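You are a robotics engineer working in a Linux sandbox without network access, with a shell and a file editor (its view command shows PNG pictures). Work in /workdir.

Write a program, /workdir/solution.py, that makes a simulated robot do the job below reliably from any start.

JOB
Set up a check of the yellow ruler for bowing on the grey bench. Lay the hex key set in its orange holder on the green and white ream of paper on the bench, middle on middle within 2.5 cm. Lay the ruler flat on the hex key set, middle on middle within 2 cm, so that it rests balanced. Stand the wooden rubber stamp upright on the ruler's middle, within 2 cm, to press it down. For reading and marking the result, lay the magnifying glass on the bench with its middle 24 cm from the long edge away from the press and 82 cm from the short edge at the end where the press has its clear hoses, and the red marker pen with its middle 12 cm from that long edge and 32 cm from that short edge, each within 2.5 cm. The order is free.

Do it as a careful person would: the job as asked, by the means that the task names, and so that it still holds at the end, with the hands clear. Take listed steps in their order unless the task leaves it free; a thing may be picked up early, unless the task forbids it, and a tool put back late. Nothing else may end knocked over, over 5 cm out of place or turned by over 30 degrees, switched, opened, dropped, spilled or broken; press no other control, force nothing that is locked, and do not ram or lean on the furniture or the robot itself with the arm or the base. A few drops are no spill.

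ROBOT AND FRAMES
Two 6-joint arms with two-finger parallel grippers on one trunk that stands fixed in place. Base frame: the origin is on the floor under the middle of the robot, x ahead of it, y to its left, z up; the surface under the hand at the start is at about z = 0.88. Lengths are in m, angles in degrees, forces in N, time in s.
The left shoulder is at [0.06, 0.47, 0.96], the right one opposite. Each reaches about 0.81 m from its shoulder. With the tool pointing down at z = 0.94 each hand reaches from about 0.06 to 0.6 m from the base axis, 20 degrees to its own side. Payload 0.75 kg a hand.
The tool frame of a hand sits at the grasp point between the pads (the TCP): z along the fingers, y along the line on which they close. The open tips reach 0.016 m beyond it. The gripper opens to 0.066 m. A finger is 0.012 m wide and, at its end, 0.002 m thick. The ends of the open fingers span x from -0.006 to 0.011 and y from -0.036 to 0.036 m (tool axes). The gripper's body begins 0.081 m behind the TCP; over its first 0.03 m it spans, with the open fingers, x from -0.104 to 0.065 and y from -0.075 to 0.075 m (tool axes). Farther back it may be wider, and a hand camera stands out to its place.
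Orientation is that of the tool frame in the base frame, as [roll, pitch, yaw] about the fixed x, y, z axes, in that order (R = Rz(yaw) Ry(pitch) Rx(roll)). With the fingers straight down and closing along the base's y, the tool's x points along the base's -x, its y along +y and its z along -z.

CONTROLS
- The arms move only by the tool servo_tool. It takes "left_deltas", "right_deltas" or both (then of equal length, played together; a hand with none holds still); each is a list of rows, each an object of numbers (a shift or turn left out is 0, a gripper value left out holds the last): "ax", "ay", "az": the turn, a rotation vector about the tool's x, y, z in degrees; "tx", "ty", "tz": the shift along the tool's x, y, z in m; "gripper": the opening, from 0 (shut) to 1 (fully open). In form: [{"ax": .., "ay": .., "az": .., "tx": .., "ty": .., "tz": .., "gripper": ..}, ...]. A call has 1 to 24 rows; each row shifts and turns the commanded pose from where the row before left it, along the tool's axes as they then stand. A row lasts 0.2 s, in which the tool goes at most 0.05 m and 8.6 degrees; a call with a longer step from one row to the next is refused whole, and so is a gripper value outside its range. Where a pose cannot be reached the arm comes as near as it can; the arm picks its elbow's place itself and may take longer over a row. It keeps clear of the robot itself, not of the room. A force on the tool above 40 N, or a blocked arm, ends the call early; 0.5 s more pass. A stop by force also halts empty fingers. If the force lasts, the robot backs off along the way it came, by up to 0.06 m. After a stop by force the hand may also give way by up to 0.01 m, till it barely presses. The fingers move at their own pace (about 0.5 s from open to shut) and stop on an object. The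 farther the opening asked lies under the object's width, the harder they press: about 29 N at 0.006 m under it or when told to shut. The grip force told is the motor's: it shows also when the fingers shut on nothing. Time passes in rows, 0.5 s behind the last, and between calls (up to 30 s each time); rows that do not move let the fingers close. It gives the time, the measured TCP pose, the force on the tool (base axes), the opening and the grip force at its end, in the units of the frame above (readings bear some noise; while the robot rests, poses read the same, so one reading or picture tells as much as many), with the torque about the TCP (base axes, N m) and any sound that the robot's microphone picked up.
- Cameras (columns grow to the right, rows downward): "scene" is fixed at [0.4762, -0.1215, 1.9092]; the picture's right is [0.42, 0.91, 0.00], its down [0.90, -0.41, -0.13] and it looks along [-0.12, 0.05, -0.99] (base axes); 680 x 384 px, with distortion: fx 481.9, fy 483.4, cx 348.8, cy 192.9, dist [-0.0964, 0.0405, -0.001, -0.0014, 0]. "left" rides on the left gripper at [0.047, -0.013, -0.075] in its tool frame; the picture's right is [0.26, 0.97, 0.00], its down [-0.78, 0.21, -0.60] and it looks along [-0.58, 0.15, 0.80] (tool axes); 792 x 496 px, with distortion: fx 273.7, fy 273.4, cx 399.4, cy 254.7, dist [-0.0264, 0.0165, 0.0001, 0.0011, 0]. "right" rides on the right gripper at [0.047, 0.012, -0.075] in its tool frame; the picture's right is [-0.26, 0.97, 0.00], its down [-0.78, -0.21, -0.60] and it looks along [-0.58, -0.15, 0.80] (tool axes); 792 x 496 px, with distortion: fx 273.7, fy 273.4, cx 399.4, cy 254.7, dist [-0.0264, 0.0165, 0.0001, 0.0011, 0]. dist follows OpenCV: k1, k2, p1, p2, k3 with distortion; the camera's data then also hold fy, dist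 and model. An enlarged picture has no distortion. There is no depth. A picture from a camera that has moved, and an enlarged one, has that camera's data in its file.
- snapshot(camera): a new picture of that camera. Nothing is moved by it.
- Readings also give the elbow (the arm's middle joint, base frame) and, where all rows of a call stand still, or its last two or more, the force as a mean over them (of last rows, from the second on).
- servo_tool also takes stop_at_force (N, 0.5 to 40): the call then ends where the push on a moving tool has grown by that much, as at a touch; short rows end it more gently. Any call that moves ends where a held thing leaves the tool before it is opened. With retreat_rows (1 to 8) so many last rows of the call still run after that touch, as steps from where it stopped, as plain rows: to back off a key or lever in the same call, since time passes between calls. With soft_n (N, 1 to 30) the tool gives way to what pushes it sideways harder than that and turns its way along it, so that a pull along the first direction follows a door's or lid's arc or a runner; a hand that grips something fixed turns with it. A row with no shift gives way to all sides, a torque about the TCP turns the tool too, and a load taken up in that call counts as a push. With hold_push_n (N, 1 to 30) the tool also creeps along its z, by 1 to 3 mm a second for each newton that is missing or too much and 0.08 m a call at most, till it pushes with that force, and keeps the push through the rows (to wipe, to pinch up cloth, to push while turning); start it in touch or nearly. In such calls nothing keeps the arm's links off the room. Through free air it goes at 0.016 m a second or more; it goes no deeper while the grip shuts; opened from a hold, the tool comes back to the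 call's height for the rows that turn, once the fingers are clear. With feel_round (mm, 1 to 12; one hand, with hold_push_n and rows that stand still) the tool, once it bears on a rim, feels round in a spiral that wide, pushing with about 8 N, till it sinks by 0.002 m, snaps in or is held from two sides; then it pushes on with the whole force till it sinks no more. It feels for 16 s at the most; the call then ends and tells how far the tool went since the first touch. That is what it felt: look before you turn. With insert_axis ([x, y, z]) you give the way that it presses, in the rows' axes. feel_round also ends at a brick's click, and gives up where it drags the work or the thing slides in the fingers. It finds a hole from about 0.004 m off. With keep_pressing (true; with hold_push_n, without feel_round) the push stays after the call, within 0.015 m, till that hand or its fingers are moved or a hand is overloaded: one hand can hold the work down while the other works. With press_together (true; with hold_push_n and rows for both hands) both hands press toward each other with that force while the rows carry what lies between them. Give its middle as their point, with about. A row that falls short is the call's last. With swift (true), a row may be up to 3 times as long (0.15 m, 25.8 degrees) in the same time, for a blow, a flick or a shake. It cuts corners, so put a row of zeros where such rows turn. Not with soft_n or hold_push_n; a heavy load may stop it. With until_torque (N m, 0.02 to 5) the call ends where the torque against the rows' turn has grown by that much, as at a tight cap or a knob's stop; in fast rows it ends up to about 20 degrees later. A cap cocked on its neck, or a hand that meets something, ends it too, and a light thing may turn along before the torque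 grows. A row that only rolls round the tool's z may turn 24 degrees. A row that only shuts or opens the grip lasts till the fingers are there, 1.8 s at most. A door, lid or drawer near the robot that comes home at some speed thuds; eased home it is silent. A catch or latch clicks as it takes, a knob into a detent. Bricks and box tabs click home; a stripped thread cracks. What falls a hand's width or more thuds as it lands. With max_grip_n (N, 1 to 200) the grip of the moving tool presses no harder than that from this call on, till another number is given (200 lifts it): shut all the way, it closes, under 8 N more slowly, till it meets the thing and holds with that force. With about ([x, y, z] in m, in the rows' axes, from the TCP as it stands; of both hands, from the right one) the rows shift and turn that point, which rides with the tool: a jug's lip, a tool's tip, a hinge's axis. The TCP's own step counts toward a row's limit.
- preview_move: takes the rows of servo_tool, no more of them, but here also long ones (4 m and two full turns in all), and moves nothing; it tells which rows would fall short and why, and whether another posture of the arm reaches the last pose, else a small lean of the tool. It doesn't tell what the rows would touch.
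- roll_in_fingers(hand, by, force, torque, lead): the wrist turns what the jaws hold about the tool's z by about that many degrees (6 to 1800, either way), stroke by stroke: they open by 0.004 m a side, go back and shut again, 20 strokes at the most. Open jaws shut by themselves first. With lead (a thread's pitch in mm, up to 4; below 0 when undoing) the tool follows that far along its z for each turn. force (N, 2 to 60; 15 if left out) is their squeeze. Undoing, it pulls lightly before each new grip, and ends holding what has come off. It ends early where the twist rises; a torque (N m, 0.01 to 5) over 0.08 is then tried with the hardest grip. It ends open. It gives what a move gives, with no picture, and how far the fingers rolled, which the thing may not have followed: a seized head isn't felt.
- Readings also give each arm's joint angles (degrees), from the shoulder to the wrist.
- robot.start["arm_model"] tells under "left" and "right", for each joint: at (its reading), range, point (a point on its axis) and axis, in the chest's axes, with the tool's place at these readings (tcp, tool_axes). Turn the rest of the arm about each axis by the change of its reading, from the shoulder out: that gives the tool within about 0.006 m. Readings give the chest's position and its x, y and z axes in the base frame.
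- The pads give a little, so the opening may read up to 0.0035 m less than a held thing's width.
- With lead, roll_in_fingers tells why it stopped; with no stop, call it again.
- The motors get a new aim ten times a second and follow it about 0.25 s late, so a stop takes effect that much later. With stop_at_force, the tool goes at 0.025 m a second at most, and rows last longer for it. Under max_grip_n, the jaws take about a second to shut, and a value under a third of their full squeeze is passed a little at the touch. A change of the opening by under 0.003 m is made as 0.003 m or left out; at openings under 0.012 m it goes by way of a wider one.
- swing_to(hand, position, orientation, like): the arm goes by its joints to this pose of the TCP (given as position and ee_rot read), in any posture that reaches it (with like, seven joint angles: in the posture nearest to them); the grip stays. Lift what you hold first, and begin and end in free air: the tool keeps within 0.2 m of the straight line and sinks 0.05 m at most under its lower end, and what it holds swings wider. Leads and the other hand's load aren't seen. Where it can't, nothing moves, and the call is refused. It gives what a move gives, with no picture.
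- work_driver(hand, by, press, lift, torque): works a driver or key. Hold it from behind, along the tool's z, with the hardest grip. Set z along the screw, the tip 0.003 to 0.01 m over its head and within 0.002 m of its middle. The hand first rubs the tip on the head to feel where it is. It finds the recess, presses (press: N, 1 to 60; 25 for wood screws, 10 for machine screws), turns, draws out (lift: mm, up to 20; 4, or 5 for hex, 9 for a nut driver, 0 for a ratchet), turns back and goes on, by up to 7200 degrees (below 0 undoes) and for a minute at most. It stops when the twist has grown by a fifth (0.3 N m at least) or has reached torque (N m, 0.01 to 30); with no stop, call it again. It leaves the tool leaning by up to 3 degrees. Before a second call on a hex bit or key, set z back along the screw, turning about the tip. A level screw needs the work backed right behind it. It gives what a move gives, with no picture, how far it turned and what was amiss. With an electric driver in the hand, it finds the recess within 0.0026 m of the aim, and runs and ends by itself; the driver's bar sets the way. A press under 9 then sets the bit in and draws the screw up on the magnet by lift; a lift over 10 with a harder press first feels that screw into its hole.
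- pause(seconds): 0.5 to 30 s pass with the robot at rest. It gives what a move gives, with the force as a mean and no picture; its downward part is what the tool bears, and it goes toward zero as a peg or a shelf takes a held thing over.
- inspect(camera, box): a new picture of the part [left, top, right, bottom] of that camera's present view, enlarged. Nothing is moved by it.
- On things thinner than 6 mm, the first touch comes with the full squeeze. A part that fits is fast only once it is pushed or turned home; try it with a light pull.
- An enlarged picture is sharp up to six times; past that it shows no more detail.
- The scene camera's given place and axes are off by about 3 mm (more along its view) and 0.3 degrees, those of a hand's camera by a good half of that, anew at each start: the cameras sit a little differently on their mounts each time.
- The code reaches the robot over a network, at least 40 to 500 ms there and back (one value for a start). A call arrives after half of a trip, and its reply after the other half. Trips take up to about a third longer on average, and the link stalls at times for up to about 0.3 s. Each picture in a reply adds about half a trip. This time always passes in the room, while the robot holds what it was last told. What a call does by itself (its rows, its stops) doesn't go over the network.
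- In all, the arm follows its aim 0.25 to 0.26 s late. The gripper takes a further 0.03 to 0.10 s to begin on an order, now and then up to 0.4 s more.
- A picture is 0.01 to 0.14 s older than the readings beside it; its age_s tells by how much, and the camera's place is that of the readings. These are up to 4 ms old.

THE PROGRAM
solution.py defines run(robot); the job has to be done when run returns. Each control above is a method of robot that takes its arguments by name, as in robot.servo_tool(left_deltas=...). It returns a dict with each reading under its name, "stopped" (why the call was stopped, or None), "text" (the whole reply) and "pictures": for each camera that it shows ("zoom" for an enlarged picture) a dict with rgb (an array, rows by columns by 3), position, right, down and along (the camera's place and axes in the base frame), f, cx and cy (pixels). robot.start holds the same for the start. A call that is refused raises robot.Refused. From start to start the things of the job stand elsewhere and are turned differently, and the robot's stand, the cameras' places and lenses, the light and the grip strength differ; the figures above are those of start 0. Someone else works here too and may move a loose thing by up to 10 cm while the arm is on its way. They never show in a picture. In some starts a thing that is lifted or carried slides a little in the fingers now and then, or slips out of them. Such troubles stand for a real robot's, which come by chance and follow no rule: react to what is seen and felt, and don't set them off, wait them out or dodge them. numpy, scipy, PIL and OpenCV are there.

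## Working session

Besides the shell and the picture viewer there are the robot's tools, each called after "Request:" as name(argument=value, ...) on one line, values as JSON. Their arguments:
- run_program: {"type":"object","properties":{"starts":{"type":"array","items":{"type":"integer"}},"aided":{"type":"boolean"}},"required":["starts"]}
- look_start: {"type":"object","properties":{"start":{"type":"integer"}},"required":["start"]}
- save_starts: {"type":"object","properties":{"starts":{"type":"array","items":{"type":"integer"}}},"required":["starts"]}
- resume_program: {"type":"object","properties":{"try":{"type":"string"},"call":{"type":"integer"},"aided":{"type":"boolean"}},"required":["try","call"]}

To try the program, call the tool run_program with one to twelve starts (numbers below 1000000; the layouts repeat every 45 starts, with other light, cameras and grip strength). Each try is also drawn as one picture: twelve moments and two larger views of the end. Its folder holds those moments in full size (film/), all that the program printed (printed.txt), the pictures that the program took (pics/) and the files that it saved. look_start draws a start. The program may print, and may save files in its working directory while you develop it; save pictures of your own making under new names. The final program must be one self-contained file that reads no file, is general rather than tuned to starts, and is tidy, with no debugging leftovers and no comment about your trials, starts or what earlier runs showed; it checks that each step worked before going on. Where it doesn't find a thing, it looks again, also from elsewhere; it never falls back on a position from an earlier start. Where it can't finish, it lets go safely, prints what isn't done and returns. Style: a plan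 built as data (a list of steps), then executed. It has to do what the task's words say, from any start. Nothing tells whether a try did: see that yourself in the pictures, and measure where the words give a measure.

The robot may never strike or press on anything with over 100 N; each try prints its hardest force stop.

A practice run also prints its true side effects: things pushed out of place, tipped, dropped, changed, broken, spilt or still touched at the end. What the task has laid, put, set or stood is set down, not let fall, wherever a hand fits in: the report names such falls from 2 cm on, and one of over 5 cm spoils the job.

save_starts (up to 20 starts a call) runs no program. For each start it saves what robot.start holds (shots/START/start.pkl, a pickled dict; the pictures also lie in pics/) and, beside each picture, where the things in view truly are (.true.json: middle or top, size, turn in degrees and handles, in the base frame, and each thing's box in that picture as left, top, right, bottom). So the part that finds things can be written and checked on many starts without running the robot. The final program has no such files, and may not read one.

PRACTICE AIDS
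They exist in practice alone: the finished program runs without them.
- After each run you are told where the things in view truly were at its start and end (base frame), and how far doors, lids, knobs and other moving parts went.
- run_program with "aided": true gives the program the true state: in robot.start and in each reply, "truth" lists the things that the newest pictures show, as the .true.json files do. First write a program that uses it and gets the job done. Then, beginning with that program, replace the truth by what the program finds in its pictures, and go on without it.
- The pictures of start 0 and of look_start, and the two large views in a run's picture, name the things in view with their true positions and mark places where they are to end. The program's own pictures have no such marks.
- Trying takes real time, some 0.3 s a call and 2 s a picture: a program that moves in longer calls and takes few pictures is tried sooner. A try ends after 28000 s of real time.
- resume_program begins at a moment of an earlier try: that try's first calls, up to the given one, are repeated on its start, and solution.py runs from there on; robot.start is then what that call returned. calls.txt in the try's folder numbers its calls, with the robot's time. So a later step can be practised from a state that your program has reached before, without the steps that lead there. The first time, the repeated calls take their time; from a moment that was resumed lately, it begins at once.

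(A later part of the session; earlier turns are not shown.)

Request:
run_program(starts=[35,36,37,38,39,40,41,42,43,44])

```text
start 35: the program ran to its end; ended at 344 s after 290 calls; force stops 0; side effects: none; picture: runs/054_start35/film.png
truly, at the start (base frame, m): hex key set middle [0.355, 0.332, 0.894], turned 180.0 degrees; ream of paper middle [0.608, 0.154, 0.906], turned 79.0 degrees; ruler middle [0.412, -0.076, 0.881], turned 180.0 degrees; rubber stamp middle [0.354, -0.168, 0.919], turned 180.0 degrees; magnifying glass middle [0.413, -0.33, 0.889], turned 180.0 degrees; layout bench top [0.62, -0.18, 0.88], turned 180.0 degrees; marker pen middle [0.458, 0.537, 0.889], turned 180.0 degrees; blank blue card middle [0.67, 0.345, 0.88], its own corners [[0.57, 0.497, 0.88], [0.56, 0.2, 0.88], [0.77, 0.193, 0.88], [0.78, 0.489, 0.88]], 100% lying open; finished work tray middle [0.665, -0.345, 0.895], turned -90.0 degrees; gold flower proof card middle [0.665, -0.345, 0.884], its own corners [[0.56, -0.197, 0.884], [0.56, -0.494, 0.884], [0.77, -0.494, 0.884], [0.77, -0.197, 0.884]], 100% lying open
truly, at the end (base frame, m): hex key set middle [0.608, 0.153, 0.946], turned 159.0 degrees; ream of paper middle [0.608, 0.154, 0.906], turned 79.0 degrees; ruler middle [0.609, 0.15, 0.962], turned 98.0 degrees; rubber stamp middle [0.609, 0.15, 1.002], turned -120.0 degrees; magnifying glass middle [0.503, -0.2, 0.889], turned -111.0 degrees; layout bench top [0.62, -0.18, 0.88], turned 180.0 degrees; marker pen middle [0.392, 0.299, 0.889], turned 149.0 degrees
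truly, parts that move: air blast knob turns from -120 (shut) to 120 (open) degrees: 0 at the start, 0 to 0 on the way, 0 at the end
The left hand carries the hex key set.
The left hand carries the marker pen.
The left hand carries the ruler.
The left hand carries the rubber stamp.
The right hand carries the magnifying glass.
All is done.

start 36: the program ran to its end; ended at 397 s after 315 calls; force stops 0; side effects: none; picture: runs/054_start36/film.png
truly, at the start (base frame, m): hex key set middle [0.308, 0.191, 0.894], turned -180.0 degrees; ream of paper middle [0.55, -0.022, 0.906], turned 178.0 degrees; ruler middle [0.401, -0.169, 0.881], turned -180.0 degrees; rubber stamp middle [0.402, -0.316, 0.919], turned -180.0 degrees; magnifying glass middle [0.335, -0.484, 0.889], turned -180.0 degrees; layout bench top [0.57, -0.33, 0.88], turned -180.0 degrees; marker pen middle [0.385, 0.253, 0.889], turned -180.0 degrees; finished work tray middle [0.615, -0.495, 0.895], turned -90.0 degrees; gold flower proof card middle [0.615, -0.495, 0.884], its own corners [[0.51, -0.347, 0.884], [0.51, -0.644, 0.884], [0.72, -0.644, 0.884], [0.72, -0.347, 0.884]], 100% lying open; blank blue card middle [0.62, 0.195, 0.88], its own corners [[0.52, 0.347, 0.88], [0.51, 0.05, 0.88], [0.72, 0.043, 0.88], [0.73, 0.34, 0.88]], 100% lying open
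truly, at the end (base frame, m): hex key set middle [0.549, -0.021, 0.946], turned -42.0 degrees; ream of paper middle [0.55, -0.022, 0.906], turned 178.0 degrees; ruler middle [0.547, -0.02, 0.962], turned -141.0 degrees; rubber stamp middle [0.55, -0.018, 1.002], turned 67.0 degrees; magnifying glass middle [0.453, -0.345, 0.889], turned -111.0 degrees; layout bench top [0.57, -0.33, 0.88], turned -180.0 degrees; marker pen middle [0.34, 0.149, 0.889], turned 129.0 degrees
truly, parts that move: air blast knob turns from -120 (shut) to 120 (open) degrees: 0 at the start, 0 to 0 on the way, 0 at the end
The left hand carries the hex key set.
The left hand carries the marker pen.
The right hand carries the ruler.
The right hand carries the rubber stamp.
The right hand carries the magnifying glass.
Trouble: the magnifying glass is not where it was.
The right hand carries the magnifying glass.
All is done.

start 37: the program ran to its end; ended at 352 s after 307 calls; force stops 0; side effects: none; picture: runs/054_start37/film.png
truly, at the start (base frame, m): hex key set middle [0.382, 0.188, 0.894], turned -180.0 degrees; ream of paper middle [0.47, -0.01, 0.906], turned 180.0 degrees; ruler middle [0.316, -0.149, 0.881], turned -180.0 degrees; rubber stamp middle [0.468, -0.21, 0.919], turned -180.0 degrees; magnifying glass middle [0.38, -0.504, 0.889], turned -180.0 degrees; layout bench top [0.57, -0.33, 0.88], turned -180.0 degrees; marker pen middle [0.371, 0.27, 0.889], turned -180.0 degrees; blank blue card middle [0.62, 0.195, 0.88], its own corners [[0.52, 0.347, 0.88], [0.51, 0.05, 0.88], [0.72, 0.043, 0.88], [0.73, 0.34, 0.88]], 100% lying open
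truly, at the end (base frame, m): hex key set middle [0.471, -0.01, 0.946], turned 130.0 degrees; ream of paper middle [0.47, -0.01, 0.906], turned 180.0 degrees; ruler middle [0.469, -0.011, 0.962], turned -131.0 degrees; rubber stamp middle [0.47, -0.01, 1.002], turned -140.0 degrees; magnifying glass middle [0.464, -0.345, 0.889], turned -111.0 degrees; layout bench top [0.57, -0.33, 0.88], turned -180.0 degrees; marker pen middle [0.339, 0.149, 0.889], turned -180.0 degrees
truly, parts that move: air blast knob turns from -120 (shut) to 120 (open) degrees: 0 at the start, 0 to 0 on the way, 0 at the end
The left hand carries the hex key set.
The left hand carries the marker pen.
The right hand carries the ruler.
The right hand carries the rubber stamp.
The right hand carries the magnifying glass.
Trouble: the magnifying glass is not where it was.
The right hand carries the magnifying glass.
All is done.

start 38: the program ran to its end; ended at 423 s after 351 calls; force stops 0; side effects: none; picture: runs/054_start38/film.png
truly, at the start (base frame, m): hex key set middle [0.334, 0.14, 0.894], turned 180.0 degrees; ream of paper middle [0.531, -0.041, 0.906], turned -2.0 degrees; ruler middle [0.383, -0.19, 0.881], turned 180.0 degrees; rubber stamp middle [0.397, -0.335, 0.919], turned 180.0 degrees; magnifying glass middle [0.373, -0.554, 0.889], turned 180.0 degrees; layout bench top [0.57, -0.38, 0.88], turned 180.0 degrees; marker pen middle [0.438, 0.328, 0.889], turned 180.0 degrees; blank blue card middle [0.62, 0.145, 0.88], its own corners [[0.52, 0.297, 0.88], [0.51, 0.0, 0.88], [0.72, -0.007, 0.88], [0.73, 0.289, 0.88]], 100% lying open
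truly, at the end (base frame, m): hex key set middle [0.531, -0.04, 0.946], turned 128.0 degrees; ream of paper middle [0.531, -0.041, 0.906], turned -2.0 degrees; ruler middle [0.53, -0.039, 0.962], turned -141.0 degrees; rubber stamp middle [0.533, -0.039, 1.002], turned -143.0 degrees; magnifying glass middle [0.454, -0.398, 0.889], turned -112.0 degrees; layout bench top [0.57, -0.38, 0.88], turned 180.0 degrees; marker pen middle [0.342, 0.094, 0.889], turned 108.0 degrees
truly, parts that move: air blast knob turns from -120 (shut) to 120 (open) degrees: 0 at the start, 0 to 0 on the way, 0 at the end
The left hand carries the hex key set.
The left hand carries the marker pen.
The right hand carries the ruler.
The right hand carries the rubber stamp.
Trouble: the ruler is not where it was.
The right hand carries the rubber stamp.
The right hand carries the magnifying glass.
All is done.

start 39: the program ran to its end; ended at 395 s after 321 calls; force stops 0; side effects: none; picture: runs/054_start39/film.png
truly, at the start (base frame, m): hex key set middle [0.325, 0.133, 0.894], turned 180.0 degrees; ream of paper middle [0.504, -0.032, 0.906], turned 9.0 degrees; ruler middle [0.448, -0.192, 0.881], turned 180.0 degrees; rubber stamp middle [0.535, -0.257, 0.919], turned 180.0 degrees; magnifying glass middle [0.314, -0.532, 0.889], turned 180.0 degrees; layout bench top [0.57, -0.33, 0.88], turned 180.0 degrees; marker pen middle [0.327, 0.308, 0.889], turned 180.0 degrees; finished work tray middle [0.615, -0.495, 0.895], turned -90.0 degrees; gold flower proof card middle [0.615, -0.495, 0.884], its own corners [[0.51, -0.347, 0.884], [0.51, -0.644, 0.884], [0.72, -0.644, 0.884], [0.72, -0.347, 0.884]], 100% lying open; blank blue card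 middle [0.62, 0.195, 0.88], its own corners [[0.52, 0.347, 0.88], [0.51, 0.05, 0.88], [0.72, 0.043, 0.88], [0.73, 0.339, 0.88]], 100% lying open
truly, at the end (base frame, m): hex key set middle [0.502, -0.031, 0.946], turned 130.0 degrees; ream of paper middle [0.504, -0.032, 0.906], turned 9.0 degrees; ruler middle [0.5, -0.032, 0.962], turned 50.0 degrees; rubber stamp middle [0.501, -0.031, 1.002], turned -141.0 degrees; magnifying glass middle [0.455, -0.349, 0.889], turned -111.0 degrees; layout bench top [0.57, -0.33, 0.88], turned 180.0 degrees; marker pen middle [0.338, 0.149, 0.889], turned 130.0 degrees
truly, parts that move: air blast knob turns from -120 (shut) to 120 (open) degrees: 0 at the start, 0 to 0 on the way, 0 at the end
The left hand carries the hex key set.
The left hand carries the marker pen.
The right hand carries the magnifying glass.
Trouble: the magnifying glass is not where it was.
The right hand carries the magnifying glass.
The right hand carries the ruler.
The right hand carries the rubber stamp.
Trouble: the ruler is not where it was.
The right hand carries the rubber stamp.
All is done.

start 40: the program ran to its end; ended at 319 s after 296 calls; force stops 0; side effects: none; picture: runs/054_start40/film.png
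truly, at the start (base frame, m): hex key set middle [0.357, 0.308, 0.894], turned -180.0 degrees; ream of paper middle [0.467, 0.007, 0.906], turned -5.0 degrees; ruler middle [0.316, -0.217, 0.881], turned -180.0 degrees; rubber stamp middle [0.431, -0.399, 0.919], turned -180.0 degrees; magnifying glass middle [0.29, -0.503, 0.889], turned 180.0 degrees; layout bench top [0.57, -0.28, 0.88], turned -180.0 degrees; marker pen middle [0.371, 0.364, 0.889], turned -180.0 degrees; blank blue card middle [0.62, 0.245, 0.88], its own corners [[0.52, 0.397, 0.88], [0.51, 0.1, 0.88], [0.72, 0.093, 0.88], [0.73, 0.39, 0.88]], 100% lying open
truly, at the end (base frame, m): hex key set middle [0.466, 0.008, 0.946], turned 135.0 degrees; ream of paper middle [0.467, 0.007, 0.906], turned -5.0 degrees; ruler middle [0.466, 0.008, 0.962], turned -134.0 degrees; rubber stamp middle [0.467, 0.01, 1.002], turned -115.0 degrees; magnifying glass middle [0.453, -0.304, 0.889], turned -134.0 degrees; layout bench top [0.57, -0.28, 0.88], turned -180.0 degrees; marker pen middle [0.341, 0.199, 0.889], turned 136.0 degrees
truly, parts that move: air blast knob turns from -120 (shut) to 120 (open) degrees: 0 at the start, 0 to 0 on the way, 0 at the end
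The left hand carries the hex key set.
The left hand carries the marker pen.
The right hand carries the ruler.
The right hand carries the rubber stamp.
The right hand carries the magnifying glass.
All is done.

start 41: the program ran to its end; ended at 412 s after 376 calls; force stops 0; side effects: none; picture: runs/054_start41/film.png
truly, at the start (base frame, m): hex key set middle [0.398, 0.289, 0.894], turned 180.0 degrees; ream of paper middle [0.585, 0.105, 0.906], turned 5.0 degrees; ruler middle [0.324, -0.132, 0.881], turned 180.0 degrees; rubber stamp middle [0.472, -0.079, 0.919], turned 180.0 degrees; magnifying glass middle [0.3, -0.32, 0.889], turned 180.0 degrees; layout bench top [0.57, -0.23, 0.88], turned 180.0 degrees; marker pen middle [0.296, 0.445, 0.889], turned 180.0 degrees; blank blue card middle [0.62, 0.295, 0.88], its own corners [[0.52, 0.447, 0.88], [0.51, 0.15, 0.88], [0.72, 0.143, 0.88], [0.73, 0.439, 0.88]], 100% lying open
truly, at the end (base frame, m): hex key set middle [0.586, 0.106, 0.946], turned 176.0 degrees; ream of paper middle [0.585, 0.105, 0.906], turned 5.0 degrees; ruler middle [0.585, 0.108, 0.962], turned -64.0 degrees; rubber stamp middle [0.586, 0.108, 1.002], turned 164.0 degrees; magnifying glass middle [0.453, -0.25, 0.889], turned -134.0 degrees; layout bench top [0.57, -0.23, 0.88], turned 180.0 degrees; marker pen middle [0.339, 0.251, 0.889], turned 135.0 degrees
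truly, parts that move: air blast knob turns from -120 (shut) to 120 (open) degrees: 0 at the start, 0 to 0 on the way, 0 at the end; sheet gap knob turns from 0 (shut) to 180 (open) degrees: 0 at the start, 0 to 0 on the way, 0 at the end
The left hand carries the hex key set.
The left hand carries the marker pen.
The right hand carries the magnifying glass.
Trouble: the magnifying glass is not where it was.
The right hand carries the magnifying glass.
The right hand carries the ruler.
The left hand carries the ruler.
The left hand carries the rubber stamp.
All is done.

start 42: the program ran to its end; ended at 388 s after 292 calls; force stops 0; side effects: none; picture: runs/054_start42/film.png
truly, at the start (base frame, m): hex key set middle [0.344, 0.254, 0.894], turned 180.0 degrees; ream of paper middle [0.52, 0.04, 0.906], turned 180.0 degrees; ruler middle [0.365, -0.164, 0.881], turned 180.0 degrees; rubber stamp middle [0.343, -0.244, 0.919], turned 180.0 degrees; magnifying glass middle [0.35, -0.453, 0.889], turned 180.0 degrees; layout bench top [0.62, -0.28, 0.88], turned 180.0 degrees; marker pen middle [0.431, 0.425, 0.889], turned 180.0 degrees
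truly, at the end (base frame, m): hex key set middle [0.519, 0.04, 0.946], turned 140.0 degrees; ream of paper middle [0.52, 0.04, 0.906], turned 180.0 degrees; ruler middle [0.517, 0.038, 0.962], turned -130.0 degrees; rubber stamp middle [0.518, 0.039, 1.002], turned 69.0 degrees; magnifying glass middle [0.502, -0.305, 0.889], turned -110.0 degrees; layout bench top [0.62, -0.28, 0.88], turned 180.0 degrees; marker pen middle [0.396, 0.198, 0.889], turned 160.0 degrees
truly, parts that move: air blast knob turns from -120 (shut) to 120 (open) degrees: 0 at the start, 0 to 0 on the way, 0 at the end
The left hand carries the hex key set.
The left hand carries the marker pen.
The right hand carries the ruler.
The right hand carries the rubber stamp.
The right hand carries the magnifying glass.
All is done.

start 43: the program ran to its end; ended at 386 s after 281 calls; force stops 0; side effects: none; picture: runs/054_start43/film.png
truly, at the start (base frame, m): hex key set middle [0.353, 0.197, 0.894], turned 180.0 degrees; ream of paper middle [0.424, -0.005, 0.906], turned -3.0 degrees; ruler middle [0.406, -0.214, 0.881], turned 180.0 degrees; rubber stamp middle [0.343, -0.288, 0.919], turned 180.0 degrees; magnifying glass middle [0.401, -0.444, 0.889], turned 180.0 degrees; layout bench top [0.62, -0.28, 0.88], turned 180.0 degrees; marker pen middle [0.395, 0.388, 0.889], turned 180.0 degrees; finished work tray middle [0.665, -0.445, 0.895], turned -90.0 degrees; gold flower proof card middle [0.665, -0.445, 0.884], its own corners [[0.56, -0.297, 0.884], [0.56, -0.594, 0.884], [0.77, -0.594, 0.884], [0.77, -0.297, 0.884]], 100% lying open
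truly, at the end (base frame, m): hex key set middle [0.423, -0.005, 0.946], turned 127.0 degrees; ream of paper middle [0.424, -0.005, 0.906], turned -3.0 degrees; ruler middle [0.422, -0.004, 0.961], turned 46.0 degrees; rubber stamp middle [0.421, -0.004, 1.002], turned -152.0 degrees; magnifying glass middle [0.507, -0.299, 0.889], turned -142.0 degrees; layout bench top [0.62, -0.28, 0.88], turned 180.0 degrees; marker pen middle [0.394, 0.198, 0.889], turned 147.0 degrees
The left hand carries the hex key set.
The left hand carries the marker pen.
The right hand carries the ruler.
The right hand carries the rubber stamp.
The right hand carries the magnifying glass.
All is done.

start 44: the program ran to its end; ended at 462 s after 316 calls; force stops 0; side effects: none; picture: runs/054_start44/film.png
truly, at the start (base frame, m): hex key set middle [0.338, 0.152, 0.894], turned 180.0 degrees; ream of paper middle [0.599, 0.006, 0.906], turned -99.0 degrees; ruler middle [0.374, -0.17, 0.881], turned 180.0 degrees; rubber stamp middle [0.364, -0.28, 0.919], turned 180.0 degrees; magnifying glass middle [0.342, -0.467, 0.889], turned 180.0 degrees; layout bench top [0.62, -0.33, 0.88], turned 180.0 degrees; marker pen middle [0.354, 0.276, 0.889], turned 180.0 degrees
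truly, at the end (base frame, m): hex key set middle [0.596, 0.011, 0.946], turned -38.0 degrees; ream of paper middle [0.599, 0.006, 0.906], turned -99.0 degrees; ruler middle [0.599, 0.014, 0.962], turned -139.0 degrees; rubber stamp middle [0.597, 0.014, 1.002], turned 72.0 degrees; magnifying glass middle [0.504, -0.358, 0.889], turned -108.0 degrees; layout bench top [0.62, -0.33, 0.88], turned 180.0 degrees; marker pen middle [0.391, 0.147, 0.889], turned 142.0 degrees
truly, parts that move: air blast knob turns from -120 (shut) to 120 (open) degrees: 0 at the start, 0 to 0 on the way, 0 at the end
The left hand carries the hex key set.
The left hand carries the marker pen.
The right hand carries the ruler.
The right hand carries the rubber stamp.
The right hand carries the magnifying glass.
Trouble: the right arm stopped in row 10 (right hand): the held thing left the tool; the commanded pose is now the measured one.
The right hand carries the magnifying glass.
All is done.
```

```bash
cd /workdir && md5sum solution.py && ls runs | tail -12 && ls runs/054_start44
```

```text
02b1586e2e8f6039a1734ef3ee62ca66  solution.py
053_start364
053_start365
054_start35
054_start36
054_start37
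054_start38
054_start39
054_start40
054_start41
054_start42
054_start43
054_start44
calls.txt
film
film.png
pics
printed.txt
solution.py
```

View /workdir/runs/054_start44/film.png

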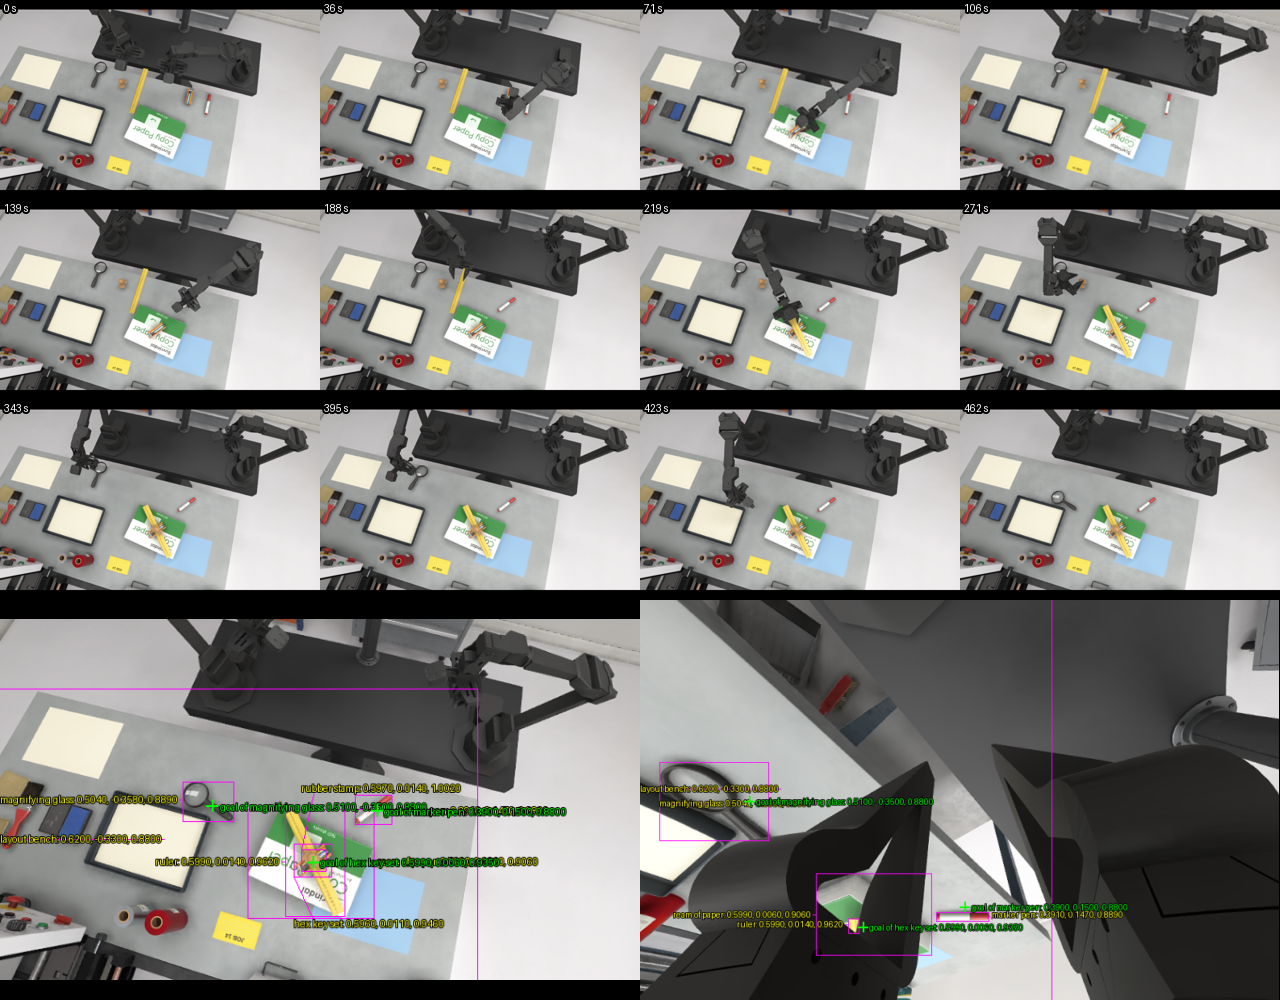

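```bash
cd /workdir && for s in 35 36 37 38 39 40 41 42 43 44; do echo "== $s"; cat runs/054_start$s/printed.txt | cut -c1-200; cmp runs/054_start$s/solution.py solution.py; done; ls runs/054_start44/film
```

```text
== 35
The left hand carries the hex key set.
The left hand carries the marker pen.
The left hand carries the ruler.
The left hand carries the rubber stamp.
The right hand carries the magnifying glass.
All is done.
== 36
The left hand carries the hex key set.
The left hand carries the marker pen.
The right hand carries the ruler.
The right hand carries the rubber stamp.
The right hand carries the magnifying glass.
Trouble: the magnifying glass is not where it was.
The right hand carries the magnifying glass.
All is done.
== 37
The left hand carries the hex key set.
The left hand carries the marker pen.
The right hand carries the ruler.
The right hand carries the rubber stamp.
The right hand carries the magnifying glass.
Trouble: the magnifying glass is not where it was.
The right hand carries the magnifying glass.
All is done.
== 38
The left hand carries the hex key set.
The left hand carries the marker pen.
The right hand carries the ruler.
The right hand carries the rubber stamp.
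Trouble: the ruler is not where it was.
The right hand carries the rubber stamp.
The right hand carries the magnifying glass.
All is done.
== 39
The left hand carries the hex key set.
The left hand carries the marker pen.
The right hand carries the magnifying glass.
Trouble: the magnifying glass is not where it was.
The right hand carries the magnifying glass.
The right hand carries the ruler.
The right hand carries the rubber stamp.
Trouble: the ruler is not where it was.
The right hand carries the rubber stamp.
All is done.
== 40
The left hand carries the hex key set.
The left hand carries the marker pen.
The right hand carries the ruler.
The right hand carries the rubber stamp.
The right hand carries the magnifying glass.
All is done.
== 41
The left hand carries the hex key set.
The left hand carries the marker pen.
The right hand carries the magnifying glass.
Trouble: the magnifying glass is not where it was.
The right hand carries the magnifying glass.
The right hand carries the ruler.
The left hand carries the ruler.
The left hand carries the rubber stamp.
All is done.
== 42
The left hand carries the hex key set.
The left hand carries the marker pen.
The right hand carries the ruler.
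The right hand carries the rubber stamp.
The right hand carries the magnifying glass.
All is done.
== 43
The left hand carries the hex key set.
The left hand carries the marker pen.
The right hand carries the ruler.
The right hand carries the rubber stamp.
The right hand carries the magnifying glass.
All is done.
== 44
The left hand carries the hex key set.
The left hand carries the marker pen.
The right hand carries the ruler.
The right hand carries the rubber stamp.
The right hand carries the magnifying glass.
Trouble: the right arm stopped in row 10 (right hand): the held thing left the tool; the commanded pose is now the measured one.
The right hand carries the magnifying glass.
All is done.
00_0s.png
01_36s.png
02_71s.png
03_106s.png
04_139s.png
05_188s.png
06_219s.png
07_271s.png
08_343s.png
09_395s.png
10_423s.png
11_462s.png
```

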